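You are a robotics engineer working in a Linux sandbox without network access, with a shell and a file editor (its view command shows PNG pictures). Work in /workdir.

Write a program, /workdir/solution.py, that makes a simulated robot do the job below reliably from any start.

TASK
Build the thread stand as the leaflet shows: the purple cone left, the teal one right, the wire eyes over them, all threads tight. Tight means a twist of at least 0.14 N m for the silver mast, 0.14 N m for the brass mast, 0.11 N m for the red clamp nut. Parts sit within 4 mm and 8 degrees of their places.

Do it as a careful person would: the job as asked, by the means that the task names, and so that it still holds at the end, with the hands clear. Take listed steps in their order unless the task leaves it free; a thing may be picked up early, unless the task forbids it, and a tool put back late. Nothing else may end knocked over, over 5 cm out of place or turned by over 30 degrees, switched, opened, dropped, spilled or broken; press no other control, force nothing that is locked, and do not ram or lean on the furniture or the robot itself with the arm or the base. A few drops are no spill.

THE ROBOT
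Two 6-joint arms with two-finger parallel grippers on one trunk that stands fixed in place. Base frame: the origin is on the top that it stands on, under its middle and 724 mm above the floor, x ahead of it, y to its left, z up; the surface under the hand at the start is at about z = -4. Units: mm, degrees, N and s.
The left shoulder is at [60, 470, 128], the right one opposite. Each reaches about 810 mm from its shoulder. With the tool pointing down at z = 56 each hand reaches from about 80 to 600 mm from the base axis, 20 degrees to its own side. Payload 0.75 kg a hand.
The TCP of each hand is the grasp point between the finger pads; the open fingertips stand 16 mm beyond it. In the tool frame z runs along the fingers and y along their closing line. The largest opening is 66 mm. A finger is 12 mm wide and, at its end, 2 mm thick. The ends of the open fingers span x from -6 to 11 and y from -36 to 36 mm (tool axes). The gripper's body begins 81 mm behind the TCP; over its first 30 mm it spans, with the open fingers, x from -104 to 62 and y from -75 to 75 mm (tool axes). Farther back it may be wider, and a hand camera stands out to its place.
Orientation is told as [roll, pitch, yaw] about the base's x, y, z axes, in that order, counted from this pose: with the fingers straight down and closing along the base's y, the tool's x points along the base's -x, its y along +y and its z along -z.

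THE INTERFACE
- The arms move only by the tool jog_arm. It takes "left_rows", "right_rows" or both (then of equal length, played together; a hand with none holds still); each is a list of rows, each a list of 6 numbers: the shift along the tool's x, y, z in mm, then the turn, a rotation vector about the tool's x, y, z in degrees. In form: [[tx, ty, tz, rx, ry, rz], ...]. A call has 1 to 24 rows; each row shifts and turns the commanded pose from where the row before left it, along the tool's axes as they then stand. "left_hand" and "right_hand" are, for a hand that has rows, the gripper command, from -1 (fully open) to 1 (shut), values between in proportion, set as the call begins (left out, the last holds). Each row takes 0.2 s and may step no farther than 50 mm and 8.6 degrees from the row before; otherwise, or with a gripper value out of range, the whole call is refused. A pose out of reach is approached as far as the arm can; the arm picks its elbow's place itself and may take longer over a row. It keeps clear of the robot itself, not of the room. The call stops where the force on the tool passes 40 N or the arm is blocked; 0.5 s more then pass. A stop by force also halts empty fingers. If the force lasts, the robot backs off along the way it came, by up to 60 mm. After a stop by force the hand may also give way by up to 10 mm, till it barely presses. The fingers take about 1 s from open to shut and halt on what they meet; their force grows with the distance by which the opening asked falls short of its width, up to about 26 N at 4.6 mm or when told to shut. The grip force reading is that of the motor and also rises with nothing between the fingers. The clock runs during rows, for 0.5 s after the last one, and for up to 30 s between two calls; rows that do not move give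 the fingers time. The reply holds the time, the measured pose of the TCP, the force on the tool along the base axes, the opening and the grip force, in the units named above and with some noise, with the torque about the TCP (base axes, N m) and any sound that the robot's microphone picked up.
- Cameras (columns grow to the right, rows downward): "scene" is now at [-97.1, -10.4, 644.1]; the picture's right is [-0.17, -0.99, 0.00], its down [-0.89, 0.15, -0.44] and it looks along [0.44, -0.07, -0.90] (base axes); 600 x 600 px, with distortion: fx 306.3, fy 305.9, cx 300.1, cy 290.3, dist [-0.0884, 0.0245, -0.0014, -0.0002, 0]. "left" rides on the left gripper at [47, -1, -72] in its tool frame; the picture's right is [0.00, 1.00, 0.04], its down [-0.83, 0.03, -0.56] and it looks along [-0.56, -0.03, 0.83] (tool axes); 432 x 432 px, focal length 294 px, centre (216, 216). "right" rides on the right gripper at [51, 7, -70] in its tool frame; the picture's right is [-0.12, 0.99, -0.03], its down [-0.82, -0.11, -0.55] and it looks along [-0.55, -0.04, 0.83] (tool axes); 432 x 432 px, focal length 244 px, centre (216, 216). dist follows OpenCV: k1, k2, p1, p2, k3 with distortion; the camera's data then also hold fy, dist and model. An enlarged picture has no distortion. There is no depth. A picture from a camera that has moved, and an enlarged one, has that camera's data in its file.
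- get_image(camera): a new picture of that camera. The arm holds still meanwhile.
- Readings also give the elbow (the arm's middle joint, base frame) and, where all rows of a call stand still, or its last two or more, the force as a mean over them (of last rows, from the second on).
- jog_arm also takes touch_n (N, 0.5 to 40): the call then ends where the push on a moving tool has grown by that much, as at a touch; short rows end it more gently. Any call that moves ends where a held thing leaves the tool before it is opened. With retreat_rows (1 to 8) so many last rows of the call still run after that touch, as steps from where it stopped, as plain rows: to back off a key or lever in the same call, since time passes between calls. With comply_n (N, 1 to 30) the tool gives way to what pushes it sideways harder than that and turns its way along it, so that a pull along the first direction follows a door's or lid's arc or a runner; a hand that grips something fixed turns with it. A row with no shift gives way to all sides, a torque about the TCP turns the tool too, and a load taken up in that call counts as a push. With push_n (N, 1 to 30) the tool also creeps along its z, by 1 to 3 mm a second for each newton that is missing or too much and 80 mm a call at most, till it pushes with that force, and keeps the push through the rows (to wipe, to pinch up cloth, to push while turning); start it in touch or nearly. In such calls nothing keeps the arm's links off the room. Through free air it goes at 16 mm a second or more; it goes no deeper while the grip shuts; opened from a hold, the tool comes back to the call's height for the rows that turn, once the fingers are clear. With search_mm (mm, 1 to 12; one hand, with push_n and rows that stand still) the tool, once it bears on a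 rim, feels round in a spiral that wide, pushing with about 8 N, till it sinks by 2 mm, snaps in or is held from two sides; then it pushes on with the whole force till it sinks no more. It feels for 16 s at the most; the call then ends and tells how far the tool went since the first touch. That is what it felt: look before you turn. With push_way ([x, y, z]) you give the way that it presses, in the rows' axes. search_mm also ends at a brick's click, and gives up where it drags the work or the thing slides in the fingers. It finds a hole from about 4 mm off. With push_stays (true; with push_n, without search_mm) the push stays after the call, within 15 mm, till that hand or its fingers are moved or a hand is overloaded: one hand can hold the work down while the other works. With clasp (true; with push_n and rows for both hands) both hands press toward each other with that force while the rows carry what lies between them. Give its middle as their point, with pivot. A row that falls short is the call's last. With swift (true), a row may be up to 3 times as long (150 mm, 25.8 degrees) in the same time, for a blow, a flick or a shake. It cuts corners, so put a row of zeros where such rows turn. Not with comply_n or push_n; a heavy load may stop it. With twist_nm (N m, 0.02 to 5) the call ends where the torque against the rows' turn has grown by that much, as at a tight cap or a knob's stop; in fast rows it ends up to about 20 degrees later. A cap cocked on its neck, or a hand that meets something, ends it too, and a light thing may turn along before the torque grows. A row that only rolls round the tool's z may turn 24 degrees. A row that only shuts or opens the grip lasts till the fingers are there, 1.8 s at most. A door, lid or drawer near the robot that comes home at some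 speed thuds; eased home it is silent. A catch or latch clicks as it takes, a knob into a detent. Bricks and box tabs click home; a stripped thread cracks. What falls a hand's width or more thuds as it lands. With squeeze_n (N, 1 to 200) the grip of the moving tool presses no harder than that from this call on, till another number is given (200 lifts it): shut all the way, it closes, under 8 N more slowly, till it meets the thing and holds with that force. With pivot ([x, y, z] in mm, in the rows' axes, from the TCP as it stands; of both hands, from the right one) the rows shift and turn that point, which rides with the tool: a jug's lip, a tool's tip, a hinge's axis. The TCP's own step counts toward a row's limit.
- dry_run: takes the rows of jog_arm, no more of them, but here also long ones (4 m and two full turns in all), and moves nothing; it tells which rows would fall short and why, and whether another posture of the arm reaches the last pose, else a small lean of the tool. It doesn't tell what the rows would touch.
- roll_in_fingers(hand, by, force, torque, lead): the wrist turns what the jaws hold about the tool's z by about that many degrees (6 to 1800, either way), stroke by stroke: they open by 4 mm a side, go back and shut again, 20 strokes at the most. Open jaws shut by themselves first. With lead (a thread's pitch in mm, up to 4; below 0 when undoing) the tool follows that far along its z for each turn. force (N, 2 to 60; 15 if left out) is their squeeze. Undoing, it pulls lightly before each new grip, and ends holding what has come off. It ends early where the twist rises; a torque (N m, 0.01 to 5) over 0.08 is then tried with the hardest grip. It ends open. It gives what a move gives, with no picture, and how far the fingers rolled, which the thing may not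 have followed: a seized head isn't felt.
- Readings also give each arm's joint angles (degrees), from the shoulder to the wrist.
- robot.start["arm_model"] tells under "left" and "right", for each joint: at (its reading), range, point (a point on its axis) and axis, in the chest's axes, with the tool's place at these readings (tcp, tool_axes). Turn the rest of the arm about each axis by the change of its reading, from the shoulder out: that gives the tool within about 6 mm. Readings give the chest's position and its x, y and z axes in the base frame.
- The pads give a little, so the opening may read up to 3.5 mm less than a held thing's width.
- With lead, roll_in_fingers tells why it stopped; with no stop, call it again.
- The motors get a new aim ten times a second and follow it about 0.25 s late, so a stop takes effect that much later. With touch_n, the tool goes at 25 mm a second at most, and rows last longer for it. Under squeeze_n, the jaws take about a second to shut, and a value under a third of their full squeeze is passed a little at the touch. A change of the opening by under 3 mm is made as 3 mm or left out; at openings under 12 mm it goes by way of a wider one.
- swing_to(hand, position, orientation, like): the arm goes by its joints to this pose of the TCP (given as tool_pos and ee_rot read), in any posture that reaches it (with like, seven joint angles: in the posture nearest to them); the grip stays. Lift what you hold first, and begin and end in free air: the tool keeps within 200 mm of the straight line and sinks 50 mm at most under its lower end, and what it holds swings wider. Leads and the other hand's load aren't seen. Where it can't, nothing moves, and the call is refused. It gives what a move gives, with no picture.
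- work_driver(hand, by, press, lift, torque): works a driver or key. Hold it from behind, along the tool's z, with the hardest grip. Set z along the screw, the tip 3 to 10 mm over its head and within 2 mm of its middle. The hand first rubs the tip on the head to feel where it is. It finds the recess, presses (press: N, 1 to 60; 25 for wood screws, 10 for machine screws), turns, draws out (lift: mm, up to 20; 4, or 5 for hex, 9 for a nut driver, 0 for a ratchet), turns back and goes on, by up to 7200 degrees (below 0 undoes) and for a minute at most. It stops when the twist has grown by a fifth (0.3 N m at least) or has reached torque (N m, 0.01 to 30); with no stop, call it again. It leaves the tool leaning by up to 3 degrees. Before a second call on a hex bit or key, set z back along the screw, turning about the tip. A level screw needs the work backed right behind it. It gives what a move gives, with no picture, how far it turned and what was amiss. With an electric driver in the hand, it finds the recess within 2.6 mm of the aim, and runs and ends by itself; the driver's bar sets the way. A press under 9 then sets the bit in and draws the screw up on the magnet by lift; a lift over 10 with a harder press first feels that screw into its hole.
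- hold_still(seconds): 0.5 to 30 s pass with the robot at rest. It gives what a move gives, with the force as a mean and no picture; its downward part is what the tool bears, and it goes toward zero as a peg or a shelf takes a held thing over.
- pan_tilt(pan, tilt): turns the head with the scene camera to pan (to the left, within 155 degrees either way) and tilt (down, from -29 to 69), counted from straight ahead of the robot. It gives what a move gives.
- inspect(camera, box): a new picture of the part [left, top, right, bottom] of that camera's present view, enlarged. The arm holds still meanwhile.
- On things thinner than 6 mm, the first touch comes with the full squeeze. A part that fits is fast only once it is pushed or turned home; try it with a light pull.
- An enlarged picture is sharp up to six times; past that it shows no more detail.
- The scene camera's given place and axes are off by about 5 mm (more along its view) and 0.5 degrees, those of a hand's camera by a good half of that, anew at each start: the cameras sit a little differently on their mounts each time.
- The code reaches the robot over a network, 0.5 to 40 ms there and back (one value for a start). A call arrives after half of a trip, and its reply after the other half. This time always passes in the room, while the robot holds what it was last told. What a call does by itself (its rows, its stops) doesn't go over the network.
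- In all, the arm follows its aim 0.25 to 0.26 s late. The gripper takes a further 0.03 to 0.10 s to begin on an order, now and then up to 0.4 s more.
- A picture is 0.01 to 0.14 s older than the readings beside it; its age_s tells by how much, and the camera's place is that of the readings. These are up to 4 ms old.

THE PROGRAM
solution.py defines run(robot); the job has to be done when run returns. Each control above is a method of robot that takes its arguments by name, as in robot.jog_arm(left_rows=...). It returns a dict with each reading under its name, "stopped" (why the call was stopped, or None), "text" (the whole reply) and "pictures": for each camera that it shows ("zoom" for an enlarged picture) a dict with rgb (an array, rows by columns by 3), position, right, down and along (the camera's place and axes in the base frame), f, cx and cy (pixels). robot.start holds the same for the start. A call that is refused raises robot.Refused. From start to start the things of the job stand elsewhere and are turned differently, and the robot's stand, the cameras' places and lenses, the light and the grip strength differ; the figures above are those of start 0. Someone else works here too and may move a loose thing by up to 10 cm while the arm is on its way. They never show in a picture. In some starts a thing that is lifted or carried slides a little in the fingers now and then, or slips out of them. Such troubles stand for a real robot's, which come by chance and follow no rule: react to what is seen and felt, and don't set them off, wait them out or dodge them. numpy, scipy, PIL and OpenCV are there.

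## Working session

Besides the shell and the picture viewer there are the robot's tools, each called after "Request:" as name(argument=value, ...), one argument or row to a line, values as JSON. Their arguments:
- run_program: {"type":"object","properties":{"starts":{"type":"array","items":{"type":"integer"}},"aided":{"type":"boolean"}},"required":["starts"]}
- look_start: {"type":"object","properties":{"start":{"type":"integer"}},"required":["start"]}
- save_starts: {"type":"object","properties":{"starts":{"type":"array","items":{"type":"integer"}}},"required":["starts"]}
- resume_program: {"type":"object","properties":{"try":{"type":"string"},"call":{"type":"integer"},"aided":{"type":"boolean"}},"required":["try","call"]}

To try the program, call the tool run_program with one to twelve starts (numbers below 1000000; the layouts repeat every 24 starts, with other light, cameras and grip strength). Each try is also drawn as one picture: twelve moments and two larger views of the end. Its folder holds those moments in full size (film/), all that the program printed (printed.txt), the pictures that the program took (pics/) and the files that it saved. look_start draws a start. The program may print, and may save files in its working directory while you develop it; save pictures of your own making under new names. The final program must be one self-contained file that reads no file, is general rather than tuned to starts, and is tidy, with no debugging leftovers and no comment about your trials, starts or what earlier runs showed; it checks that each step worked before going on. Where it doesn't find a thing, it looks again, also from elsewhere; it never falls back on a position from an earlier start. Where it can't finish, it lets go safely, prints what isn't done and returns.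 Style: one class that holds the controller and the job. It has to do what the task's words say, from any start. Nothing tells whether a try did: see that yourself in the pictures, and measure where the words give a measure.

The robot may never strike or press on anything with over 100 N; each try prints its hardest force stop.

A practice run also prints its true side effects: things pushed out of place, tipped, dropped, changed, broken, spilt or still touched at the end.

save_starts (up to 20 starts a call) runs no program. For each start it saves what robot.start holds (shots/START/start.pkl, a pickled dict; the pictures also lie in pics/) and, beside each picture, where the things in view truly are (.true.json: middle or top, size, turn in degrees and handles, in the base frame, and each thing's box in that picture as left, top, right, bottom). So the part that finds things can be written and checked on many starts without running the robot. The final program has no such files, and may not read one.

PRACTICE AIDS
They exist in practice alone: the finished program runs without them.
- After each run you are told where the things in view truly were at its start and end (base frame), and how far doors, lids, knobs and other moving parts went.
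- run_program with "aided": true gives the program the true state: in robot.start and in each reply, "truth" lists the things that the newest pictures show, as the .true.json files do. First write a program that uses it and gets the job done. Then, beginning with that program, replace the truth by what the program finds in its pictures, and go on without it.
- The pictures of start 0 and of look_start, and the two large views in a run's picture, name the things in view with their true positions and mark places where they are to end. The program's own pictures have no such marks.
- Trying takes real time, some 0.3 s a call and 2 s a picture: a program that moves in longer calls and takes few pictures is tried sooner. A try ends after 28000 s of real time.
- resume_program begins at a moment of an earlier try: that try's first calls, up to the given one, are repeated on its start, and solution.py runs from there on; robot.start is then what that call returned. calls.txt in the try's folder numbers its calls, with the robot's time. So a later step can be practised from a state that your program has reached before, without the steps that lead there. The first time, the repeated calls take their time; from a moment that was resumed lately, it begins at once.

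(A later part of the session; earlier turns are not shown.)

```bash
cd /workdir; sed -n 420,570p dev/src/e_job.py; cat dev/src/d_motion.py; cat dev/tail.py; cat dev/build.sh; cat dev/drop.py
```

```text
            self.insert(part)
        self.lower(part)

    def screw(self, part):
        """Runs a part down its thread and tightens it; the nut only over a square bar."""
        fit = SEATS[part.kind]
        while part.bouts < MOST_BOUTS:
            if part.kind == "nut":
                self.square_bar(part)
            if self.done(part) or not self.sits(part, fit.thread + 2.5):
                break
            part.tight, part.bouts = False, part.bouts + 1
            turns = self.height(part) / fit.pitch - 0.35
            if turns > 1.2:
                self.run_down(part, turns)
            else:
                self.tighten(part)

    def advance(self, part):
        """Checks the table, then does what a part still needs."""
        self.review()
        if not part.known:
            self.seek(part)
        twins = [other for other in self.parts if other.kind == part.kind and not other.side]
        if len(twins) == 2:
            twins.sort(key=lambda twin: self.middle(twin)[1] * twin.known)
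            twins[0].side, twins[1].side = -1, 1
        thread = SEATS[part.kind].thread
        if self.held(part) or not self.sits(part, thread + 2.5):
            self.mount(part)
        if thread and self.sits(part, thread + 2.5):
            self.screw(part)

    def review(self):
        """Parks the empty hands, checks that all is where it was, and finds what is not."""
        for arm in self.arms:
            if not self.load(arm):
                self.park(arm)
        self.doubt(self.base, 0.1 * PUSH)
        self.doubt(self.foot.own, 0.3 * PUSH)
        self.fit([self.view(self.head, (0, y, 30), 220) for y in (280, 0, -280)], self.standing())
        if min(self.board.match, self.foot.match) < 0.4 and not self.find_board():
            raise RuntimeError("the board with the foot is not seen")
        missing = [part for part in self.parts if not part.holder and (
            not part.known or part.shown > 30 and part.match < (LIKELY if part.tried else SURE))]
        views = self.overview(self.head) if missing else []
        for part in sorted(missing, key=lambda part: (part.kind == "silver", -part.radius)):
            self.find(part, views)

    def seek(self, part):
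        """Looks for a part with the hands' cameras, and with the arms in other postures."""
        for least in (SURE, LIKELY):
            if any(self.find(part, self.overview(arm.camera), least) for arm in self.arms):
                return
            for arm in self.arms:
                for _ in self.vantages(arm):
                    if self.find(part, self.overview(arm.camera) + self.overview(self.head), least):
                        return
        raise RuntimeError(f"the {part.name} was not found")

    def back_off(self):
        """Opens the empty hands and draws them back from whatever they are near."""
        for arm in self.arms:
            if not self.load(arm) and not self.parked(arm):
                self.fingers(arm, min(arm.opening + 18, OPEN))
                tool = self.place(arm)
                ways = np.array([tool @ shift(z=-70), shift(z=70) @ tool, tool])
                gaps = self.clearance(arm, arm.opening)(self.joints_at(arm, ways))
                self.glide(arm, ways[np.minimum(gaps, 5).argmax()])

    def recover(self, part, afresh):
        """Sorts things out after a mishap; a lost part may have fallen onto its seat."""
        self.back_off()
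        if self.held(part) and afresh:
            self.lay_down(part, self.resting_places(part))
        elif not part.known:
            before = self.belief()
            self.suppose(part, self.seat(part) @ shift(z=SEATS[part.kind].thread),
                         spread(0.7, 1) * (1, 1, 4, 1, 1, 4), self.foot)
            self.look([part], self.middle(part), part.radius + 20, self.cameras())
            if part.match < 0.55:
                self.believe(before)
                part.known, part.holder = False, None

    def attempt(self, step, *arguments):
        """Runs a step and tells whether it went without a mishap."""
        try:
            step(*arguments)
        except (RuntimeError, ValueError, self.robot.Refused) as mishap:
            print(f"Mishap: {mishap}.")
            return False
        return True

    def install(self, part):
        """Works on a part till it is done, and tells whether it is."""
        lost = 0
        for count in range(9):
            if not self.attempt(self.advance, part):
                self.attempt(self.recover, part, count % 2)
            lost = 0 if part.known else lost + 1
            if self.done(part) or lost > 2 or part.bouts == MOST_BOUTS:
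                break
        return self.done(part)

    def survey(self):
        """Clears the view, finds the board and the parts, and learns the arms' errors."""
        for arm in self.arms:
            if not self.parked(arm):
                halfway = pose((230, arm.side * 380, 270), arm.reading[:3, :3])
                for joints in (joints_for(inv(arm.shoulder) @ halfway), arm.rest):
                    self.follow(arm, self.sweep(arm.joints, joints))
        pans = [-25, 25, 0]
        while not self.find_board():
            if not pans:
                raise RuntimeError("the board with the foot was not found")
            self.command("pan_tilt", pan=pans.pop(), tilt=60)
            self.view(self.head)
        self.review()
        for arm in self.arms:
            self.look(self.standing(), None, 0, [], [arm.camera])
        for arm in self.arms:
            for _ in self.vantages(arm):
                self.look(self.standing(), self.middle(self.foot), 120, [arm.camera], [arm.camera])

    def finish(self):
        """Lays down what is still held, clears the hands and takes a last look at the stand."""
        for part in filter(self.held, self.parts):
            self.lay_down(part, self.resting_places(part))
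        for arm in self.arms:
            self.park(arm)
        for part in self.parts:
            if part.holder is self.foot and part.kind == "cone":
                self.doubt(part.own, spread(1, 1))
                self.check_stand(part)
        if self.bar.holder is self.foot and abs(self.skew() + BAR_LEAD) > 8:
            print("Not done: the wire eyes are not over the cones.")

    def build(self):
        """Fits the parts in the leaflet's order, and says what isn't done."""
        if self.attempt(self.survey) or self.attempt(self.survey):
            for part in self.parts:
                if not self.install(part):
                    break
            if not self.attempt(self.finish):
                self.attempt(self.back_off)
                self.attempt(self.finish)
        for part in self.parts:
            if not self.done(part):
                print(f"Not done: the {part.name} is not fast in its place.")

    # ------------------------------------------------------------ moving

    def command(self, control, **arguments):
        """Runs one of the robot's moving controls and takes in its readings."""
        reply = getattr(self.robot, control)(**arguments)
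        for arm in self.arms:
            before = arm.joints
            self.read(arm, reply)
            keep = 0.98 * np.exp(-2 * length(arm.joints - before))
            arm.play.value = motion(keep * step_of(arm.play.value))
            self.doubt(arm.play, PLAY * np.sqrt(1 - keep ** 2), keep=keep)
        return reply

    def jog(self, arm, rows, **options):
        rows = np.round(np.asarray(rows, float), 3).tolist()
        return self.command("jog_arm", **{arm.name + "_rows": rows}, **options)

    def fingers(self, arm, opening, squeeze=200):
        order = {arm.name + "_hand": float(np.clip(1 - 2 * opening / OPEN, -1, 1))}
        return self.jog(arm, np.zeros((3, 6)), squeeze_n=squeeze, **order)

    def follow(self, arm, path, effort=1.0, strain=0.3, **options):
        """Runs through joint readings, aiming ahead of sag and friction; returns a stop's reason.

        A lag of more than so many degrees of strain is put down to a drift of the aim.
        """
        longest = np.array([49, 8.5]) * (3 if options.get("swift") else 1)
        for piece in np.array_split(path, 1 + len(path) // 23):
            aims, lead = [arm.joints - sag(arm.joints) + arm.lead], arm.lead
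            for before, joints in zip([arm.joints, *piece], piece):
                most = effort * stiction(joints)
                lead = np.clip(lead + 20 * (joints - before), -most, most)
                aims.append(joints - sag(joints) + lead)
            rows = rows_through(links(np.array(aims + aims[-1:]))[-1])
            rows /= np.maximum(length(rows.reshape(-1, 2, 3)) / longest, 1).max(1)[:, None]
            stopped = self.jog(arm, rows, **options)["stopped"]
            most = stiction(arm.joints) + strain * DEG
            lag = 0 if stopped else aims[-1] - arm.joints
            arm.lead = np.clip(sag(arm.joints) + lag, -most, most)
            if (part := self.load(arm)) and arm.opening < 0.4 * GRIPS[part.kind].width:
                part.known, part.holder = False, None
                raise RuntimeError(f"the {part.name} has left the fingers")
            if stopped:
                return stopped
        return None

    def glide(self, arm, goal, pace=10):
        """Moves the tool straight toward a world pose, as far as it reaches, at mm a row."""
        start = self.place(arm)
        count = length((step_of(inv(start) @ goal) / spread(pace, 4)).reshape(2, 3)).max()
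        path = self.joints_at(arm, between(start, goal, int(count) + 1))
        if (able := np.logical_and.accumulate(slack(path) > -7)).any():
            self.follow(arm, path[able])

    def settle(self, arm, goal, within=1.0, tip=(0, 0, 10)):
        """Creeps up to a pose, till a point of the tool is near enough or proves blocked."""
        joints, effort, last, nearest = self.joints_at(arm, goal), 0, 0, np.inf
        for count in range(16):
            error = inv(goal) @ self.place(arm)
            miss = max(length(turned(goal, carry(error, tip) - tip) * (1, 1, 0.6)),
                       length(step_of(error)[3:]) / DEG)
            nearest = min(nearest, miss)
            if miss < within + 0.13 * max(count - 5, 0) or count > 4 and nearest > 4:
                break
            way = np.sign(joints - arm.joints) * (abs(joints - arm.joints) > NEAR_ENOUGH)
            effort, last = abs(way) * np.where(way == last, effort + 0.2, 0.5).clip(max=2.3), way
            self.follow(arm, joints[None], effort, 0.3 if count < 2 else 5)

    def load(self, arm):
        """The part that a hand holds, if any."""
        return next((part for part in self.parts if part.holder is arm), None)

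    def clearance(self, arm, opening, ignore=None, alone=False):
        """A function that tells how near the arm and its load come to anything at given joints."""
        hand, load, other = hand_balls(opening), self.load(arm), self.other(arm)
        if load and load is not ignore:
            cloud = carry(load.own.value, skin(load.solids, 12)) / self.scale.value
            hand = np.vstack([hand, np.c_[cloud, np.ones(len(cloud))]])
        tree = cKDTree(self.obstacles(ignore))
        posture = other.rest if alone else other.joints
        robot = np.vstack([self.body(other, posture, hand_balls(other.opening)),
                           self.fixed(FIXED_BALLS)])

        def gaps(joints):
            balls = self.body(arm, joints, hand)[..., len(ARM_BALLS[1]):, :]
            centres, radii = balls[..., :3], balls[..., 3]
            to_things = tree.query(centres, distance_upper_bound=80)[0]
            to_ground = centres[..., 2] - self.ground(centres)
            to_robot = (cdist(centres.reshape(-1, 3), robot[:, :3]) - robot[:, 3]).min(1)
            to_back = room_behind(centres, 50 * (radii < 15))
            nearest = np.min([to_things, to_ground, to_robot.reshape(radii.shape), to_back], 0)
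            return (nearest - radii - np.clip(radii - 9, -4, 6)).min(-1)
        return gaps

    def obstacles(self, ignore):
        return np.vstack([self.cloud(thing) for thing in self.standing() if thing is not ignore])

    def other(self, arm):
        return self.arms[arm is self.arms[0]]

    def sweep(self, start, end):
        """Joint readings from one posture to another, a row apart."""
        steps = length(rows_through(links(np.linspace(start, end, 6))[-1]).reshape(-1, 2, 3))
        return np.linspace(start, end, 2 + int(5 * (steps / (28, 6.5)).max()))[1:]

    def permitted(self, arm, tools):
        """Asks the robot whether its own body lets an arm go to some world poses, with a margin."""
        joints = self.joints_at(arm, np.array(tools))
        path = np.vstack([np.linspace(arm.joints, joints[0], 6), joints + (0, 0, DEG, 0, 0, 0)])
        rows = rows_through(links(path)[-1]).round(3).tolist()
        verdict = self.robot.dry_run(**{arm.name + "_rows": rows})["text"]
        return all(int(row) < 5 for row in re.findall(r"\d+", verdict.split("(")[0]))

    def route(self, arm, goal):
        """The postures on the shortest way to a world pose that keeps clear of everything."""
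        gaps, random = self.clearance(arm, arm.opening), np.random.default_rng(0)
        tools = np.array([self.place(arm), goal])
        ends = self.joints_at(arm, tools)
        vias = np.linspace(*ends, 5).repeat(40, 0) + random.uniform(0.2, 1, (200, 1)) * DEG \
            * random.normal((0, -20, 10, 0, 0, 0), (12, 20, 20, 4, 15, 4), (200, 6))
        vias = vias[(slack(vias) > 0) & (gaps(vias) > 20)]
        above = np.vstack([self.joints_at(arm, shift(z=rise) @ tools) for rise in (50, 100, 160)])
        nodes = np.vstack([ends, above[slack(above) > 0], vias[::1 + len(vias) // 40]])
        at_ends = gaps(ends)

        @cache
        def leg(one, two):
            path = np.linspace(nodes[one], nodes[two], 2 * len(self.sweep(*nodes[[one, two]])) + 3)
            return gaps(path), cdist(self.bones(arm, path)[-1][:, :3, 3], tools[:, :3, 3])

        for wanted in (18, 11, 5):
            def free(one, two):
                room, from_ends = leg(min(one, two), max(one, two))
                needed = (at_ends - 2 + from_ends * wanted / 120).min(1).clip(max=wanted)
                return (room > needed).all()

            if way := shortest_way(cdist(*[nodes * (3, 3, 2, 1, 1, 0.3)] * 2) + 0.2, free):
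                return nodes[way[1:]]
        raise RuntimeError(f"the {arm.name} arm has no free way")

    def travel(self, arm, goal):
        for posture in self.route(arm, goal):
            if stopped := self.follow(arm, self.sweep(arm.joints, posture)):
                raise RuntimeError(f"the {arm.name} arm was stopped: {stopped}")

    def parked(self, arm):
        return abs(arm.rest - arm.joints).max() < 5 * DEG

    def park(self, arm):
        """Takes an empty hand to where it waits and its camera watches the board."""
        if not self.parked(arm):
            self.travel(arm, self.bones(arm, arm.rest)[-1])
        if arm.opening < OPEN - 4:
            self.fingers(arm, OPEN)

    def standing(self):
        """All things whose places are known and that no hand holds."""
        return [thing for thing in self.things if thing.known and not self.held(thing)]

    def held(self, thing):
        return any(thing.holder is arm for arm in self.arms)

    def vantages(self, arm):
        """Takes an arm through several postures over the board, and pauses in each."""
        x, y, _ = carry(inv(self.root(arm)), (0, 0, 0))
        for bearing, reach, height, tilt, bank, twist in (
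                (-10, 300, 230, 10, 20, 0), (10, 360, 200, 0, -15, 80), (0, 470, 190, 0, 0, 150),
                (-8, 440, 185, 5, 0, -85), (8, 430, 270, 25, 0, 0)):
            goal = self.root(arm) @ spin("z", np.arctan2(y, x) + arm.side * bearing * DEG) \
                @ shift(reach, 0, height - 120) @ spin("y", -tilt * DEG) @ spin("x", bank * DEG) \
                @ spin("z", -arm.side * twist * DEG) @ DOWN
            joints = self.joints_at(arm, goal)
            if slack(joints) > 0 and self.clearance(arm, OPEN)(joints) > 30:
                self.travel(arm, goal)
                yield
        self.park(arm)


def run(robot):
    ThreadStandBuilder(robot).build()
#!/bin/bash
# build.sh            -> final solution ; build.sh exp.py -> dev solution
cd /workdir
if [ -z "$1" ]; then cat dev/src/*.py dev/tail.py > solution.py; else cat dev/src/*.py dev/debug.py dev/$1 > solution.py; fi
python -m py_compile solution.py
class Drop(Dev):
    def bring(s,part,goal,rise=0):
        i=[k for k,p in enumerate(s.parts) if p is part][0]
        if i in s.todrop and rise and (way:=s.delivery(part,goal,rise)):
            s.todrop.remove(i); arm=way.arm; j=arm.joints; path=[]
            for q in s.route(arm,shift(z=rise+15)@way.tool): path+=list(s.sweep(j,q)); j=q
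            s.follow(arm,np.array(path[:min(s.rng.integers(2,9),len(path)-2)]))
            log('!  DROP',part.name,s.middle(part).round()); s.fingers(arm,min(arm.opening+7,66)); s.jog(arm,np.zeros((3,6))); s.fingers(arm,0)
        super().bring(part,goal,rise)
    def install(s,p): return p.kind!='nut' and super().install(p) or p.kind=='nut' and s.nut_only(p)
    def screw(s,p):
        if p.kind=='nut': raise SystemExit
        super().screw(p)
    def nut_only(s,p):
        try: return Dev.install(s,p)
        except SystemExit: log('!  NUT ON'); return True
def run(robot):
    B=Drop(Spy(robot)); B.rng=np.random.default_rng(int(abs(sum(robot.start['left_tool_pos'])*10)))
    B.todrop=[int(B.rng.integers(0,2)),int(B.rng.integers(2,4)),int(B.rng.integers(4,6)),int(B.rng.integers(6,8)),8,9]; B.build()
```

```bash
cd /workdir; cat dev/src/b_filter.py dev/src/c_vision.py; ls; ls tries* | tail -20
```

```text
class ThreadStandBuilder:
    """The controller and the job."""

    def __init__(self, robot):
        self.robot, self.unknowns, self.cov = robot, [], np.zeros((0, 0))
        self.scale = self.unknown(np.ones(1), [0.03])
        self.base = self.unknown(SAME, np.zeros(6))
        self.head = self.new_camera("scene", None, spread(6, 0.6))
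        self.arms = [self.new_arm("left", 1), self.new_arm("right", -1)]
        self.things = []
        self.board = self.new_thing("parts board", "board")
        self.foot = self.new_thing("foot", "foot")
        self.parts = [self.new_thing(*entry) for entry in (
            ("silver mast", "silver", "grey"), ("brass mast", "brass", "yellow"),
            ("spindle", "spindle", "wood"), ("spindle", "spindle", "wood"),
            ("saucer", "saucer", "black"), ("saucer", "saucer", "black"),
            ("purple cone", "cone", "purple", 1), ("teal cone", "cone", "teal", -1),
            ("guide bar", "bar", "black"), ("clamp nut", "nut", "red"))]
        self.brass, self.bar = self.parts[1], self.parts[-2]
        self.allowed_skew, self.slackened = 2.5, False

    def new_camera(self, name, holder, sigma):
        picture = self.robot.start["pictures"][name]
        link = inv(holder.reading if holder else SAME) @ camera_pose(picture)
        return Bag(name=name, holder=holder, link=link, own=self.unknown(SAME, sigma),
                   size=len(picture["rgb"]), focal=picture["f"],
                   centre=np.array([picture["cx"], picture["cy"]]),
                   bulge=picture.get("dist", (0, 0))[:2])

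    def new_arm(self, name, side):
        arm = Bag(name=name, side=side, shoulder=shift(60, side * 470, 127.8), lead=np.zeros(6),
                  root=self.unknown(SAME, spread(7, 0.4)), play=self.unknown(SAME, PLAY),
                  offsets=self.unknown(np.zeros(6), np.array([1, 1, 1, 2.5, 2.5, 2.5]) * DEG),
                  flex=self.unknown(np.zeros(6), np.array([0, 0.15, 0.25, 0.5, 0.5, 0]) * DEG))
        arm.rest = joints_for(shift(170, -side * 70, 122) @ spin("z", -side * 82 * DEG)
                              @ spin("y", -30 * DEG) @ DOWN)
        self.read(arm, self.robot.start)
        arm.camera = self.new_camera(name, arm, spread(3, 0.3))
        return arm

    def new_thing(self, name, kind, colour=None, side=0):
        cloud = skin(SHAPES[kind], 7 if kind == "board" else 4)
        middle = (cloud.min(0) + cloud.max(0)) / 2
        self.things.append(Bag(
            name=name, kind=kind, colour=colour, side=side, solids=SHAPES[kind], cloud=cloud,
            middle=middle, radius=length(cloud - middle).max(), own=self.unknown(SAME, np.zeros(6)),
            holder=None, known=False, tight=False, bouts=0, tried=[]))
        return self.things[-1]

    def read(self, arm, reply):
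        axes = Rotation.from_euler("xyz", reply[arm.name + "_ee_rot"], degrees=True).as_matrix()
        arm.reading = pose(reply[arm.name + "_tool_pos"], axes) @ DOWN
        arm.joints = joints_for(inv(arm.shoulder) @ arm.reading)
        arm.opening = reply[arm.name + "_grip_width"]
        arm.twist = -arm.reading[:3, 2] @ reply[arm.name + "_ft_torque"]

    # ------------------------------------------------------------ the filter

    def unknown(self, value, sigma):
        """Adds a pose or a vector to the filter's state."""
        start, self.cov = len(self.cov), block_diag(self.cov, np.diag(np.square(sigma)))
        self.unknowns.append(Bag(value=value, span=slice(start, len(self.cov))))
        return self.unknowns[-1]

    def nudge(self, step):
        for item in self.unknowns:
            part = step[item.span]
            item.value = item.value @ motion(part) if item.value.ndim == 2 else item.value + part

    def doubt(self, item, sigma, about=SAME, keep=1.0):
        """Adds uncertainty to a pose, along the axes of a frame that is given from that pose."""
        noise = adjoint(about) * sigma
        self.cov[item.span] *= keep
        self.cov[:, item.span] *= keep
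        self.cov[item.span, item.span] += noise @ noise.T

    def cov_root(self):
        return np.linalg.cholesky(self.cov + 1e-10 * np.eye(len(self.cov)))

    def belief(self):
        return [item.value for item in self.unknowns], self.cov.copy()

    def believe(self, belief):
        for item, value in zip(self.unknowns, belief[0]):
            item.value = value
        self.cov = belief[1].copy()

    def suppose(self, thing, place, sigma, holder=None, about=None):
        """Starts a thing's estimate afresh: loose, or riding in a hand or on the foot."""
        thing.known, thing.holder = True, holder
        thing.own.value = inv(self.place(holder) if holder else SAME) @ place
        about = pose(place[:3, 3]) if about is None else about
        self.doubt(thing.own, sigma, inv(place) @ about, keep=0)

    def extend(self, frame, link, item):
        """Goes on from a frame along a piece of the robot and through an uncertain pose."""
        place, slopes = frame[0], frame[1].copy()
        slopes[:3, self.scale.span.start] += turned(place, link[:3, 3])
        place = place @ scaled(link, self.scale.value) @ item.value
        slopes[:, item.span] = adjoint(place)
        return place, slopes

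    def frame(self, item):
        """The world pose of a tool, camera or thing, and its twists by each state variable."""
        world = SAME, np.zeros((6, len(self.cov)))
        base = self.extend(world, SAME, self.base)
        if hasattr(item, "solids"):
            return self.extend(self.frame(item.holder) if item.holder else world, SAME, item.own)
        if hasattr(item, "focal"):
            mount = self.frame(item.holder) if item.holder else base
            return self.extend(mount, item.link, item.own)
        root, slopes = self.extend(base, item.shoulder, item.root)
        torque = weight_on(item.joints)
        bones = np.array(links(item.joints + item.offsets.value + item.flex.value * torque))
        placed = root @ scaled(bones, self.scale.value)
        axes = joint_axes(placed)
        slopes[:, item.offsets.span] = np.c_[np.cross(placed[:, :3, 3], axes), axes].T
        slopes[:, item.flex.span] = slopes[:, item.offsets.span] * torque
        return self.extend((root, slopes), bones[-1], item.play)

    def place(self, item):
        return self.frame(item)[0]

    def middle(self, thing):
        return carry(self.place(thing), thing.middle)

    def cloud(self, thing):
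        return carry(self.place(thing), thing.cloud)

    def root(self, arm):
        return self.base.value @ scaled(arm.shoulder, self.scale.value) @ arm.root.value

    def joints_at(self, arm, tool):
        """The joint readings at which the tool truly is at the given world poses."""
        joints = joints_for(scaled(inv(self.root(arm)) @ tool @ inv(arm.play.value),
                                   1 / self.scale.value))
        return joints - arm.offsets.value - arm.flex.value * weight_on(joints - arm.offsets.value)

    def bones(self, arm, joints):
        """World frames of the joints at the given readings; the last is the tool's."""
        joints = joints + arm.offsets.value + arm.flex.value * weight_on(joints)
        frames = self.root(arm) @ scaled(np.array(links(joints)), self.scale.value)
        frames[-1] = frames[-1] @ arm.play.value
        return frames

    def fixed(self, balls):
        """Balls of the robot's trunk as balls in the world."""
        balls = balls * self.scale.value
        return np.c_[carry(self.base.value, balls[:, :3]), balls[:, 3]]

    def body(self, arm, joints, hand):
        """The arm and the given balls of its hand as balls in the world."""
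        frames = self.bones(arm, joints)
        pieces = [(frames[link], balls * self.scale.value)
                  for link, balls in (*ARM_BALLS.items(), (5, hand))]
        centres = np.concatenate([carry(frame, balls[:, :3]) for frame, balls in pieces], -2)
        radii = np.concatenate([balls[:, 3:] for _, balls in pieces])
        return np.concatenate([centres, radii + 0 * centres[..., :1]], -1)

    # ------------------------------------------------------------ seeing

    def view(self, camera, centre=None, radius=0):
        """A camera's whole picture, or one enlarged around a ball in the world."""
        if centre is None:
            picture = self.robot.get_image(camera=camera.name)["pictures"][camera.name]
        else:
            local = carry(inv(self.place(camera)), centre)
            depth = max(local[2], 1)
            ray = np.clip(local[:2] / depth, -1.3, 1.3)
            ray *= 1 + np.dot(camera.bulge, (ray @ ray) ** np.array([1, 2]))
            half = np.clip(radius * camera.focal / depth, camera.size / 12, camera.size / 2 - 2)
            middle = np.clip(camera.centre + camera.focal * ray, half, camera.size - half)
            box = np.r_[middle - half, middle + half].round(1).tolist()
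            picture = self.robot.inspect(camera=camera.name, box=box)["pictures"]["zoom"]
        if arm := camera.holder:
            arm.reading = camera_pose(picture) @ inv(camera.link)
            arm.joints = joints_for(inv(arm.shoulder) @ arm.reading)
        else:
            camera.link = camera_pose(picture)
        rgb = np.ascontiguousarray(picture["rgb"], np.uint8)
        return Bag(camera=camera, rgb=rgb, focal=picture["f"], fields={}, slopes=gradients(rgb),
                   centre=np.array([picture["cx"], picture["cy"]]) - 0.5,
                   light=cv2.GaussianBlur(rgb.mean(2, dtype=np.float32), (0, 0), 0.8) + 40)

    def visible(self, view, points):
        """Tells which world points are in a picture and hidden by no thing and no arm."""
        camera = self.place(view.camera)
        eye, local = camera[:3, 3], carry(inv(camera), points)
        seen = (local[:, 2] > 20) & (abs(pixels(view, local) / len(view.rgb) - 0.5) < 0.485).all(1)
        for arm in self.arms:
            balls = self.body(arm, arm.joints, hand_balls(arm.opening))
            ahead = carry(inv(camera), balls[:, :3])[:, 2] > balls[:, 3]
            seen[seen] = ~behind_balls(balls[ahead], points[seen], eye)
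        for thing in self.things:
            if thing.known:
                back = inv(self.place(thing))
                inside, from_eye = carry(back, points), carry(back, eye)
                ball = np.r_[thing.middle, thing.radius]
                near = seen & behind_balls(ball[None], inside, from_eye)
                for solid in thing.solids if near.any() else ():
                    seen[near] &= ~hides(solid, inside[near], from_eye)
        return seen

    def outlines(self, views, things, gap=5):
        """What each picture should show of each thing, as points some pixels apart."""
        found = []
        for view in views:
            eye, drawn = self.place(view.camera)[:3, 3], []
            for thing in things:
                place = self.place(thing)
                from_eye = carry(inv(place), eye)
                apart = gap * length(from_eye - thing.middle) / view.focal
                points, ways = outline_of(thing.solids, from_eye, max(apart, thing.radius / 50, 1))
                drawn.append((points, ways, carry(place, points)))
            seen = np.split(self.visible(view, np.vstack([entry[2] for entry in drawn])),
                            np.cumsum([len(entry[0]) for entry in drawn]))
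            found += [Bag(view=view, thing=thing, points=points[keep], ways=ways[keep])
                      for thing, (points, ways, _), keep in zip(things, drawn, seen)
                      if keep.sum() > 5]
        return found

    def project(self, outlines):
        """Brings outlines into their cameras' frames, with their twists by the state."""
        for outline in outlines:
            camera, camera_slopes = self.frame(outline.view.camera)
            place, slopes = self.frame(outline.thing)
            outline.local = carry(inv(camera) @ place, outline.points)
            outline.along = turned(inv(camera) @ place, outline.ways)
            outline.slopes = adjoint(inv(camera)) @ (slopes - camera_slopes)

    def search(self, views, things):
        """Moves the estimate to where the outlines match best, by sampling its uncertainty."""
        outlines, root = self.outlines(views, things), self.cov_root()
        self.project(outlines)
        for outline in outlines:
            stride = 1 + len(outline.local) // (30 + int(outline.thing.radius / 3))
            outline.local, outline.along = outline.local[::stride], outline.along[::stride]
            twists = (outline.slopes @ root).T[:, None]
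            outline.moves = twists[..., :3] + np.cross(twists[..., 3:], outline.local)
            outline.turns = np.cross(twists[..., 3:], outline.along)
        if not outlines:
            return
        moves = np.hstack([outline.moves.reshape(len(root), -1) for outline in outlines])
        sizes, axes = np.linalg.eigh(moves @ moves.T / moves.shape[1])
        sizes, axes = sizes[-9:], axes[:, -9:]
        mean, cov, random = np.zeros(9), np.eye(9), np.random.default_rng(0)
        for _ in range(12):
            blur = np.sqrt(sizes @ np.diag(cov))
            if blur < 0.7:
                break
            tries = random.multivariate_normal(mean, 1.5 * cov, 1500)
            score, steps = -0.5 * (tries ** 2).sum(1), tries @ axes.T
            for outline in outlines:
                points = outline.local + np.tensordot(steps, outline.moves, 1)
                ways = outline.along + np.tensordot(steps, outline.turns, 1)
                score += edge_score(outline.view, points, ways, np.clip(blur / 2.5, 0.8, 8)).sum(1)
            best = tries[np.argsort(-score)[:25]]
            mean, cov = best[:12].mean(0), 0.85 * np.cov(best.T) + 0.15 * cov
        self.nudge(root @ axes @ mean)

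    def fit(self, views, things, reaches=(4, 2.5, 1.5)):
        """Updates the filter with the edges found near the outlines, and rates each match."""
        outlines, root = self.outlines(views, things), self.cov_root()
        total, information = np.zeros(len(root)), np.eye(len(root))
        for reach in reaches if outlines else ():
            self.project(outlines)
            columns = zip(*(measure(outline, reach) for outline in outlines))
            rows, offsets, strengths, wide, fine, weights = map(np.concatenate, columns)
            rows, step = rows @ root, np.zeros(len(root))
            for share in (1, 0.75, 0.5, 0.25, 0, 0):
                sigma = fine * np.maximum(wide / fine, 1) ** share
                odds = strengths * np.exp(-0.5 * ((offsets.T - rows @ step) / sigma).T ** 2)
                trust = odds.sum(1) / (odds.sum(1) + 0.15)
                wanted = (odds * offsets).sum(1) / (odds.sum(1) + 1e-12)
                weighted = rows.T * (weights * trust / sigma ** 2)
                information = np.eye(len(root)) + weighted @ rows
                step = np.linalg.solve(information, weighted @ wanted - total)
            total += step
            self.nudge(root @ step)
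        self.cov = root @ np.linalg.solve(information, root.T)
        self.rate(outlines, things)

    def rate(self, outlines, things):
        """Notes for each thing how many outline points show, and which share of them on edges."""
        self.project(outlines)
        for thing in things:
            hits = [[]]
            for outline in outlines:
                if outline.thing is thing:
                    _, offsets, strengths, _, fine, _ = measure(outline, 1)
                    close = abs(offsets) < 1.8 * fine[:, None]
                    hits.append((np.minimum(2 * strengths, 1) * close).max(1))
            hits = np.concatenate(hits)
            thing.shown, thing.match = len(hits), hits.sum() / max(len(hits), 1)

    def look(self, things, centre, radius, cameras, wide=()):
        """Updates the filter from enlarged pictures of a place, and from some whole pictures."""
        views = [self.view(camera) for camera in wide]
        views += [self.view(camera, centre, radius) for camera in cameras]
        self.search(views, things)
        self.fit(views, things)
        return views

    def track(self, views, thing, sigma, about=SAME):
        """Follows a thing that has shifted by some multiple of sigma, if that fits better."""
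        for factor in (3, 7):
            before, match = self.belief(), thing.match
            self.doubt(thing.own, factor * sigma, about)
            self.search(views, [thing])
            self.fit(views, [thing])
            if thing.match < max(match + 0.04, LIKELY):
                self.believe(before)
                thing.match = match
            if thing.match > SURE:
                break

    def reconsider(self, views, thing, places):
        """Fits a thing afresh from several poses, and keeps the estimate that matches best."""
        before = self.belief()
        best = Bag(score=thing.match + 0.04, match=thing.match, belief=before)
        for place in places:
            centre = pose(carry(place, thing.middle))
            self.suppose(thing, place, spread(3, 12), thing.holder, centre)
            self.fit(views, [thing], (5, 3))
            self.fit(views, [thing], (2.5, 1.5))
            if thing.shown > 60 and thing.match > best.score:
                best = Bag(score=thing.match, match=thing.match, belief=self.belief())
            self.believe(before)
        self.believe(best.belief)
        thing.match = best.match

    # ------------------------------------------------------------ finding

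    def scan(self, view, solids, spots):
        """The spot and the heading at which some level solids fit a picture's edges best."""
        camera, found = self.place(view.camera), []
        points, ways = outline_of(solids, camera[:3, 3] - spots.mean(0), 25)
        for yaw in np.arange(-60, 60, 2) * DEG:
            places = pose(spots) @ spin("z", yaw)
            seen = inv(camera) @ places
            scores = edge_score(view, carry(seen, points), turned(seen, ways), 6).sum(1)
            found.append(Bag(score=scores.max(), place=places[scores.argmax()]))
        return ranked(found)[0].place

    def find_board(self):
        """Seeks the board, which fixes the world frame, and the foot; tells whether both show."""
        both, self.base.value = [self.board, self.foot], SAME
        view = self.view(self.head, (240, 0, 0), 560)
        plates = [self.board.solids[0], prism(self.foot.solids[0].corners, 0, PLATE, FOOT_PLACE)]
        spots = grid(range(100, 450, 8), range(-240, 240, 8), [7])
        self.base.value = inv(self.scan(view, plates, spots))
        self.doubt(self.base, spread(8, 2) * (1, 1, 1, 0.1, 0.1, 1), keep=0)
        self.suppose(self.board, SAME, np.zeros(6))
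        self.suppose(self.foot, FOOT_PLACE, PUSH)
        self.search([view], both)
        self.fit([view], both, (12, 8, 4))
        self.fit([self.view(self.head, (0, y, 0), 170) for y in (0, 190, -190)], both)
        if self.foot.match < 0.4:
            view = self.view(self.head, FOOT_PLACE[:3, 3], 250)
            spots = grid(range(-70, 160, 5), range(-120, 120, 5), [0])
            self.suppose(self.foot, self.scan(view, self.foot.solids, spots), 3 * PUSH)
            self.fit([view], [self.foot], (8, 4, 2))
        return min(self.board.match, self.foot.match) >= 0.3

    def ground(self, points):
        """Height of the table, the board or the foot's plate under some points."""
        plate, on_foot = self.foot.solids[0], carry(inv(self.place(self.foot)), points)
        levels = (plate.normals * plate.corners).sum(1)
        inside = (on_foot[..., :2] @ plate.normals.T < levels).all(-1)
        return np.where(inside, PLATE, np.where((abs(points[..., :2]) < BOARD).all(-1), 0, TABLE))

    def sightings(self, view, thing, turns):
        """Scored poses at which a picture shows a part's colour and outline, at rest."""
        camera, mask, found = self.place(view.camera), coloured(view.rgb, thing.colour), []
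        spots = grid(np.arange(-290, 250, 2.5), np.arange(-560, 560, 2.5), [0])
        spots[:, 2] = self.ground(spots)
        spots = spots[room_behind(spots, 20) > 0]
        heights = [-turned(turn, thing.cloud - thing.middle)[:, 2].min() for turn in turns]
        local = carry(inv(camera), spots + [0, 0, heights[0]])
        wide = int((80 if thing.kind == "bar" else 16) * view.focal / np.median(length(local))) + 1
        spots = spots[values_at(cv2.blur(mask, (wide, wide)), pixels(view, local)) > 0.15]
        pole = self.fixed(POLE_BALLS[:11])
        spots = spots[~behind_balls(pole, spots + [0, 0, heights[0]], camera[:3, 3])]
        body = skin(thing.solids[:1], 4)
        body = 0.8 * body[::len(body) // 20] + 0.2 * body.mean(0) - thing.middle
        cells = np.floor(spots[:, :2] / 80) @ [1, 100]
        for cell, (turn, height) in product(np.unique(cells), zip(turns, heights)):
            middles = spots[cells == cell] + [0, 0, height]
            local, facing = carry(inv(camera), middles)[:, None], inv(camera) @ turn
            tint = values_at(mask, pixels(view, local + turned(facing, body))).mean(1)
            keep = tint > (0.25 if thing.radius < 40 else 0.5)
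            if keep.any():
                eye = turned(inv(turn), camera[:3, 3] - middles[keep].mean(0)) + thing.middle
                points, ways = outline_of(thing.solids, eye, 5)
                shown = ~hides(thing.solids[0], points, eye)
                points = local[keep] + turned(facing, points[shown] - thing.middle)
                scores = edge_score(view, points, turned(facing, ways[shown]), 1.7)
                scores = balanced(scores) * np.minimum(tint[keep], 0.7) ** 0.5
                best = np.argsort(-scores)[:10]
                found += [Bag(score=score, view=view, middle=middle, turn=turn)
                          for score, middle in zip(scores[best], middles[keep][best])]
        return ranked(found)[:3000]

    def examine(self, view, thing, guess):
        """Fits a guessed pose to a picture, and slides it along the line of sight till it rests."""
        self.suppose(thing, guess, spread(3, 5), about=pose(carry(guess, thing.middle)))
        self.fit([view], [thing], (5, 3, 2))
        place, sight = self.place(thing), self.middle(thing) - self.place(view.camera)[:3, 3]
        upright = lean(place) < 8
        if upright:
            place = pose(self.middle(thing)) @ spin("z", heading(place)) @ pose(-thing.middle)
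        places = pose(np.arange(25, -25, -0.5)[:, None] * sight / min(sight[2], -30)) @ place
        clouds = carry(places, thing.cloud)
        resting = places[abs((clouds[..., 2] - self.ground(clouds)).min(1)).argmin()]
        self.suppose(thing, resting, spread(1, 2) * (3, 3, 1, 1, 1, 2) * (1 if upright else 2))
        self.fit([view], [thing])

    def guesses(self, thing, views, fallen, vacant):
        """The three poses, clear of the other parts, at which some pictures show a part best."""
        before, turns, picks = self.belief(), attitudes(thing.kind, fallen), []
        for guess in ranked(sum((self.sightings(view, thing, turns) for view in views), [])):
            guess.place = pose(guess.middle) @ guess.turn @ pose(-thing.middle)
            if len(picks) < 16 and all(length(guess.middle - pick.middle) > 12
                                       or lean(inv(guess.turn) @ pick.turn) > 18 for pick in picks):
                if vacant(guess.place):
                    picks.append(guess)
        for pick in picks:
            self.examine(pick.view, thing, pick.place)
            pick.score, pick.place = thing.match * min(thing.shown / 30, 1), self.place(thing)
            self.believe(before)
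        return ranked(picks)[:3]

    def brassy(self, view, thing):
        """Tells whether a picture shows the colour of brass within a thing's outline."""
        spots = pixels(view, carry(inv(self.place(view.camera)), self.cloud(thing)))
        return values_at(coloured(view.rgb, self.brass.colour), spots).mean() > 0.25

    def find(self, thing, views, least=LIKELY):
        """Seeks a loose part where it is likely, then all over some pictures; tells if it shows.

        The silver mast mirrors what is around it, so on the pegs any colour but brass will do.
        """
        others = cKDTree(np.vstack([self.cloud(other) for other in self.parts
                                    if other.known and other is not thing] + [(0, 0, 1e4)]))

        def vacant(place):
            return np.median(others.query(carry(place, thing.cloud[::9]))[0]) > 5

        hints, silver = [self.place(thing)] if thing.known else [], thing.kind == "silver"
        if silver and self.brass.known:
            hints += filter(vacant, PEGS)
        hints = [Bag(score=1, place=place, view=views[0]) for place in hints]
        before, best = self.belief(), Bag(score=least, belief=None)
        for fallen in (None, False, True):
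            for pick in hints if fallen is None else self.guesses(thing, views, fallen, vacant):
                if pick.score > best.score - 0.15:
                    middle = carry(pick.place, thing.middle)
                    close = self.view(pick.view.camera, middle, thing.radius + 25)
                    self.examine(close, thing, pick.place)
                    if thing.shown > 30 and thing.match > best.score and vacant(self.place(thing)) \
                            and not (silver and self.brassy(close, thing)):
                        best = Bag(score=thing.match, belief=self.belief())
                    self.believe(before)
            if best.score > SURE:
                break
        thing.known, thing.holder = best.belief is not None, None
        self.believe(best.belief or before)
        return thing.known

    def overview(self, camera):
        """Enlarged pictures that cover as much of the table as a camera sees."""
        centres = grid((-110, 90), (360, 120, -120, -360), [30])
        if camera.holder:
            centres = centres[np.argsort(-unit(carry(inv(self.place(camera)), centres))[:, 2])[:4]]
        return [self.view(camera, centre, 185) for centre in centres]
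__pycache__
dev
mont.py
pics
runs
shots
solution.py
start0ls: cannot access 'tries*': No such file or directory
```

```bash
cd /workdir; ls runs | tail -12; d=$(ls -d runs/052*139*); echo $d; ls $d; cat $d/printed.txt; tail -60 $d/calls.txt | cut -c1-200; sed -n 835,880p $d/calls.txt | cut -c1-200; cat dev/debug.py
```

```text
051_start122
051_start128
051_start130
051_start132
051_start134
051_start136
052_start135
052_start138
052_start139
052_start152
052_start154
052_start161
runs/052_start139
calls.txt
film
film.png
pics
printed.txt
solution.py
Mishap: the guide bar has left the fingers.
Mishap: no hand can take the guide bar to its seat.
Mishap: no hand can take the guide bar to its seat.
Mishap: no hand can take the guide bar to its seat.
Mishap: no hand can take the guide bar to its seat.
Mishap: no hand can take the guide bar to its seat.
Mishap: no hand can take the guide bar to its seat.
Mishap: no hand can take the guide bar to its seat.
Mishap: no hand can take the guide bar to its seat.
Not done: the guide bar is not fast in its place.
Not done: the clamp nut is not fast in its place.
872 928.9 s jog_arm
873 931.2 s jog_arm
874 931.2 s inspect
875 931.3 s inspect
876 931.3 s inspect
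877 935.2 s jog_arm
878 938.5 s jog_arm
879 940.3 s jog_arm
880 940.3 s inspect
881 940.4 s inspect
882 940.4 s inspect
883 940.6 s inspect
884 940.7 s inspect
885 940.7 s inspect
886 940.8 s inspect
887 940.8 s inspect
888 940.9 s inspect
889 941.0 s inspect
890 941.0 s inspect
891 950.0 s inspect
892 950.1 s inspect
893 960.8 s inspect
894 960.9 s inspect
895 960.9 s inspect
896 961.0 s inspect
897 961.0 s inspect
898 972.0 s inspect
899 975.5 s inspect
900 975.6 s inspect
901 975.6 s inspect
902 978.8 s inspect
903 978.9 s inspect
904 979.0 s inspect
905 982.4 s inspect
906 982.4 s inspect
907 982.5 s inspect
908 985.7 s inspect
909 985.8 s inspect
910 985.8 s inspect
911 989.2 s inspect
912 989.2 s inspect
913 989.3 s inspect
914 992.6 s inspect
915 992.7 s inspect
916 992.8 s inspect
917 996.3 s inspect
918 996.3 s inspect
919 996.4 s inspect
920 999.5 s inspect
921 999.6 s inspect
922 999.6 s inspect
923 1000.4 s inspect
924 1000.5 s inspect
925 1000.5 s inspect
926 1001.0 s inspect
927 1001.0 s inspect
928 1001.0 s inspect
929 1001.8 s inspect
930 1001.9 s inspect
931 1001.9 s inspect
835 884.0 s jog_arm
836 886.3 s jog_arm
837 886.4 s inspect
838 886.4 s inspect
839 886.5 s inspect
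840 887.3 s inspect
841 887.3 s inspect
842 887.4 s inspect
843 892.4 s jog_arm
844 893.7 s jog_arm
845 893.7 s inspect
846 893.8 s inspect
847 893.9 s inspect
848 894.3 s dry_run
849 898.4 s jog_arm
850 901.4 s jog_arm
851 902.9 s jog_arm
852 904.4 s jog_arm
853 904.5 s get_image
854 904.5 s inspect
855 904.6 s inspect
856 905.8 s jog_arm
857 906.7 s jog_arm
858 907.7 s jog_arm
859 909.0 s jog_arm
860 910.0 s jog_arm
861 910.9 s jog_arm
862 911.8 s jog_arm
863 912.8 s jog_arm
864 914.3 s jog_arm
865 916.3 s jog_arm
866 916.3 s inspect
867 916.4 s inspect
868 916.4 s inspect
869 917.0 s dry_run
870 922.0 s jog_arm
871 927.5 s jog_arm
872 928.9 s jog_arm
873 931.2 s jog_arm
874 931.2 s inspect
875 931.3 s inspect
876 931.3 s inspect
877 935.2 s jog_arm
878 938.5 s jog_arm
879 940.3 s jog_arm
880 940.3 s inspect

# ---- dev layer
import os,traceback
exec(open('/workdir/dev/tools.py').read())
LOG=open('log.txt','w')
def log(*a): print(*a,file=LOG,flush=True)
class Spy:
    def __init__(s,r,n=0): s.r=r; s.n=n; s.start=r.start; s.Refused=r.Refused; s.truth=r.start.get('truth'); s.last=r.start
    def __getattr__(s,name):
        def f(**k):
            o=getattr(s.r,name)(**k); s.n+=1
            if o.get('truth'): s.truth=o['truth']
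            if 'left_tool_pos' in o:
                s.last=o
                ex=[l for l in o['text'].split('\n') if not l.startswith(('time','left_','right_','chest','head','stops so far','left joints','right joints','truth'))]
                if ex or o['stopped']: ex=[x.replace('out of reach, approached as far as the arm can','') for x in ex]; log('!  #%d %s: %s'%(s.n,name,' / '.join(ex)[:200] or o['stopped']))
            return o
        return f
def sp(T): return step_of(T)/spread(1,1)
class Dev(ThreadStandBuilder):
    pics=True
    def ck(s,name):
        pickle.dump({k:v for k,v in s.__dict__.items() if k!='robot'},open('ck_%d.pkl'%(s.robot.n),'wb')); log('==',name,'#%d'%s.robot.n,'t=%.0f cpu=%.0f'%(s.robot.last['time'],time.process_time()))
    def read(s,a,r): super().read(a,r); a.force=np.array(r[a.name+'_wrist_force']); a.torque=np.array(r[a.name+'_ft_torque'])
    def permitted(s,*a): r=super().permitted(*a); r or log('+ refused'); return r
    def run_down(s,p,t): log('+ run_down %.2f'%t); super().run_down(p,t)
    def skew(s): r=super().skew(); log('+' if abs(r)<2 else '! ','#%d skew %.1f %d%%'%(s.robot.n,r,100*s.bar.match)); return r
    def reconsider(s,vs,t,p):
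        m=t.match; super().reconsider(vs,t,p)
        if t.match!=m: log('!  #%d reconsider'%s.robot.n,t.name,'%d->%d%%'%(100*m,100*t.match),'lean %.0f'%lean(s.place(t))); s.draw(vs,'recon')
    def advance(s,p): s.ck(p.name); super().advance(p)
    def screw(s,p): s.ck('screw'); super().screw(p)
    def attempt(s,step,*a):
        def f(*a):
            try: step(*a)
            except Exception as e: log('!! #%d'%s.robot.n,e,[x.name for x in traceback.extract_tb(e.__traceback__) if x.lineno<LINES][1:]); raise
        return super().attempt(f,*a)
    def draw(s,vs,name='look'):
        if s.pics: Image.fromarray(np.hstack([overlay(s,v,500,'%d %s'%(s.robot.n,v.camera.name)) for v in vs])).save('%s_%04d.jpg'%(name,s.robot.n),quality=88)
    def look(s,things,*a,**k):
        before=[s.place(t) for t in things]; arms=[s.place(x) for x in s.arms]
        vs=super().look(things,*a,**k)
        log('  #%d look'%s.robot.n,' '.join('%s %d%%/%d%s'%(t.kind[:3],100*t.match,t.shown,'' if (d:=length(carry(s.place(t),t.middle)-carry(b,t.middle)))<1 else ' d%.0f'%d) for t,b in zip(things,before) if t.shown>60),'| arms',*['%.1f'%length(s.place(x)[:3,3]-b[:3,3]) for x,b in zip(s.arms,arms)])
        s.draw(vs); return vs
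    def track(s,vs,t,*a):
        m,b=t.match,s.place(t); super().track(vs,t,*a)
        if t.match!=m: log('!  #%d track'%s.robot.n,t.name,'%d->%d%%'%(100*m,100*t.match),sp(inv(b)@s.place(t))); s.draw(vs)
        elif m<SURE: log('!  #%d weak'%s.robot.n,t.name,'%d%%'%(100*m))
    def settle(s,arm,goal,within=1.0,tip=(0,0,10)):
        s._e=[length(carry(s.place(arm),tip)-carry(goal,tip))]; s._g=(goal,tip); super().settle(arm,goal,within,tip); s._e[-1]>1.6*within and log('  settle',np.array(s._e)); s._g=None
    def follow(s,arm,*a,**k):
        r=super().follow(arm,*a,**k)
        if getattr(s,'_g',None): s._e.append(length(carry(s.place(arm),s._g[1])-carry(*s._g)))
        return r
    def rel(s,p,label=''): T=s.misfit(p); log(label,p.name,'at',T[:3,3],'tilt',T[:2,2]/DEG,*(['yaw %.1f'%(heading(T)/DEG)] if p.kind=='bar' else []),*(['in hand',p.own.value[:3,3],p.own.value[:2,2]/DEG,'F',p.holder.force] if s.held(p) else ['foot',sp(s.place(s.foot))[[0,1,5]],'%d%%'%(100*p.match)]))
    def watch(s,p,*a,**k): super().watch(p,*a,**k); s.rel(p,'   ')
    def plan(s,p,*a,**k):
        P=super().plan(p,*a,**k)
        if P: log('+ plan',p.name,P.arm.name,'tilt %.0f'%(180-lean(P.grip)),'cost %.1f'%-P.score)
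        return P
    def arc(s,p,*a,**k): P=super().arc(p,*a,**k); log('+ arc',p.name,P.arm.name,'tilt %.0f'%(180-lean(P.grips[0])),'deg',7.5*(len(P.grips)-1)); return P
    def swing(s,arc,*a,**k):
        r=super().swing(arc,*a,**k)
        if arc.arm.opening<29:
            T=arc.arm.twist; s._w=getattr(s,'_w',[])+[(arc.arm.opening,100*T,length(arc.arm.force))]; print(' w%.1f T%d F%.0f'%s._w[-1],end=',',file=LOG)
        return r
    def tighten(s,p):
        s.ck('tighten'); s._w=[]; super().tighten(p); w=np.array(s._w); log('+ tighten',p.name,p.tight,'n',len(w),'w',w[-5:,0],'T',w[-5:,1].round().astype(int),'median %d'%np.median(w[:,1]))
    def let_go(s,*a): log(); super().let_go(*a)
    def check_stand(s,p):
        super().check_stand(p)
        if p is not s.foot: s.rel(p,'+ #%d STAND'%s.robot.n)
        else: log('+ #%d FOOT'%s.robot.n,sp(s.place(s.foot))[[0,1,5]])
    def examine(s,v,t,g): super().examine(v,t,g); s._x=max(getattr(s,'_x',(0,)),(t.match*(t.shown>30)*all(v is not u for u in s._v),id(v),v),key=lambda e:e[0])
    def find(s,t,views,*a):
        was=s.middle(t) if t.known else None; s._x=(0,0,None); s._v=views
        ok=super().find(t,views,*a); new=was is None or not ok or length(s.middle(t)-was)>3
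        log('!' if s.robot.n>60 and new or not ok or s._x[0]<SURE else ' ',' #%d find'%s.robot.n,t.name,views[0].camera.name,ok,'%d%%'%(100*s._x[0]),s.middle(t).round(),'lean %.0f'%lean(s.place(t)),'' if was is None else 'was %s'%was.round())
        if ok and new: s.draw([s._x[2]],'find')
        s._x=s._v=None; return ok
    def state(s,a,label=''): log('  #%d'%s.robot.n,label,s.place(a)[:3,3],'F',a.force,'T',np.round(a.torque*100).astype(int),'w %.1f'%a.opening,'q6 %.0f'%(a.joints[5]/DEG))
    def snap(s,c,r,name):
        Image.fromarray(np.hstack([cv2.resize(s.view(x,c,r).rgb,(432,432),interpolation=cv2.INTER_AREA) for x in (s.head,s.arms[0].camera,s.arms[1].camera)])).save(name+'.png')
    def build(s):
        super().build(); log('== END',[p.name for p in s.parts if not s.done(p)],'t=%.0f'%s.robot.last['time'])
LINES=log.__code__.co_firstlineno
def resume(robot,path):
    path=glob.glob('/workdir/runs/'+path+'*.pkl')[0]
    B=Dev.__new__(Dev); B.__dict__=pickle.load(open(path,'rb')); B.robot=Spy(robot,int(path[:-4].split('_')[-1]))
    B.bar=B.parts[-2]; B.brass=B.parts[1]; B.__dict__.setdefault('allowed_skew',2.5); B.__dict__.setdefault('slackened',False)
    for t in B.things:
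        t.solids=SHAPES[t.kind]
        if not hasattr(t,'side'): t.side=int(np.sign(t.own.value[1,3])) if t.kind in('spindle','saucer','cone') and t.holder else {'purple cone':1,'teal cone':-1}.get(t.name,0); t.tight=t.kind!='nut' and bool(t.holder)
    return B
def go_on(B):
    B.survey=lambda:None; inst=B.install; B.install=lambda p: B.done(p) or inst(p); ck=B.ck
    def ck2(n):
        d={k:B.__dict__.pop(k) for k in ('survey','install','ck')}; ck(n); B.__dict__.update(d)
    B.ck=ck2; B.build()
def tr(B,*keys):
    B.robot.get_image(camera='scene'); log('   TRUE',[(t['name'][:9],t['centre'],t['yaw'],t['tilt']) for t in B.robot.truth or [] if any(key in t['name'] for key in keys)])
def Y(B,l):
    B.robot.get_image(camera='scene'); T={k:t for k in ('guide','red clamp','foot','brass') for t in B.robot.truth or [] if k in t['name']}
    log(l,'bar',T['guide']['yaw'],'nut',T.get('red clamp',{}).get('yaw'),T.get('red clamp',{}).get('centre'),'brass',T.get('brass',{}).get('yaw'),'foot',T['foot']['yaw'],T['foot']['tilt'])
def which(robot,cands):
    def t(c):
        d,n=c.split('/ck_')
        return next(float(l.split()[1]) for l in open('/workdir/runs/%s/calls.txt'%d) if l.split()[0]==n)
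    return min(cands,key=lambda c:abs(t(c)-robot.start['time']))
```

```bash
cd /workdir; ls runs/052_start139/pics | tail -130 | grep png | tr '\n' ' '; cat dev/row.py; cat dev/full.py; cat dev/lg.sh; nproc
```

```text
893_zoom.png 896_zoom.png 897_zoom.png 898_zoom.png 905_right.png 906_zoom.png 907_zoom.png 918_zoom.png 919_zoom.png 920_zoom.png 926_zoom.png 927_zoom.png 928_zoom.png 932_zoom.png 933_zoom.png 934_zoom.png 935_zoom.png 936_zoom.png 937_zoom.png 938_zoom.png 939_zoom.png 940_zoom.png 941_zoom.png 942_zoom.png 943_zoom.png 945_zoom.png 946_zoom.png 947_zoom.png 948_zoom.png 949_zoom.png 950_zoom.png 951_zoom.png 952_zoom.png 953_zoom.png 954_zoom.png 955_zoom.png 956_zoom.png 957_zoom.png 958_zoom.png 959_zoom.png 960_zoom.png 961_zoom.png 962_zoom.png 963_zoom.png 964_zoom.png 965_zoom.png 966_zoom.png 967_zoom.png 968_zoom.png 969_zoom.png 970_zoom.png 971_zoom.png 972_zoom.png 973_zoom.png 974_zoom.png 975_zoom.png 976_zoom.png 978_zoom.png 979_zoom.png 980_zoom.png 981_zoom.png 982_zoom.png 983_zoom.png 984_zoom.png 985_zoom.png import sys
from PIL import Image, ImageDraw
run,S,cols=sys.argv[1],int(sys.argv[2]),int(sys.argv[3]); ns=sys.argv[4:]
W=Image.new('RGB',(cols*S,((len(ns)-1)//cols+1)*S))
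for i,n in enumerate(ns):
    im=Image.open('/workdir/runs/%s/pics/%03d_zoom.png'%(run,int(n))).convert('RGB').resize((S,S),Image.LANCZOS)
    ImageDraw.Draw(im).text((4,4),n,fill='red'); W.paste(im,(i%cols*S,i//cols*S))
W.save('/tmp/strip.png')
def run(robot): Dev(Spy(robot)).build()
#!/bin/bash
# lg.sh RUN : anomalies and tightening of each start
for d in /workdir/runs/$1*; do echo "### $(basename $d)"; grep -E "^!|\+ tighten|END" $d/log.txt | sed 's/^.*+ tighten/+ tighten/' | sed "s/: row.*meet the robot.*/ BODY/" | awk '{k=$0; gsub(/#[0-9]+/,"",k); if (c[k]++<2) print}' | cut -c1-${2:-170} | head -${3:-22}; done
2
```

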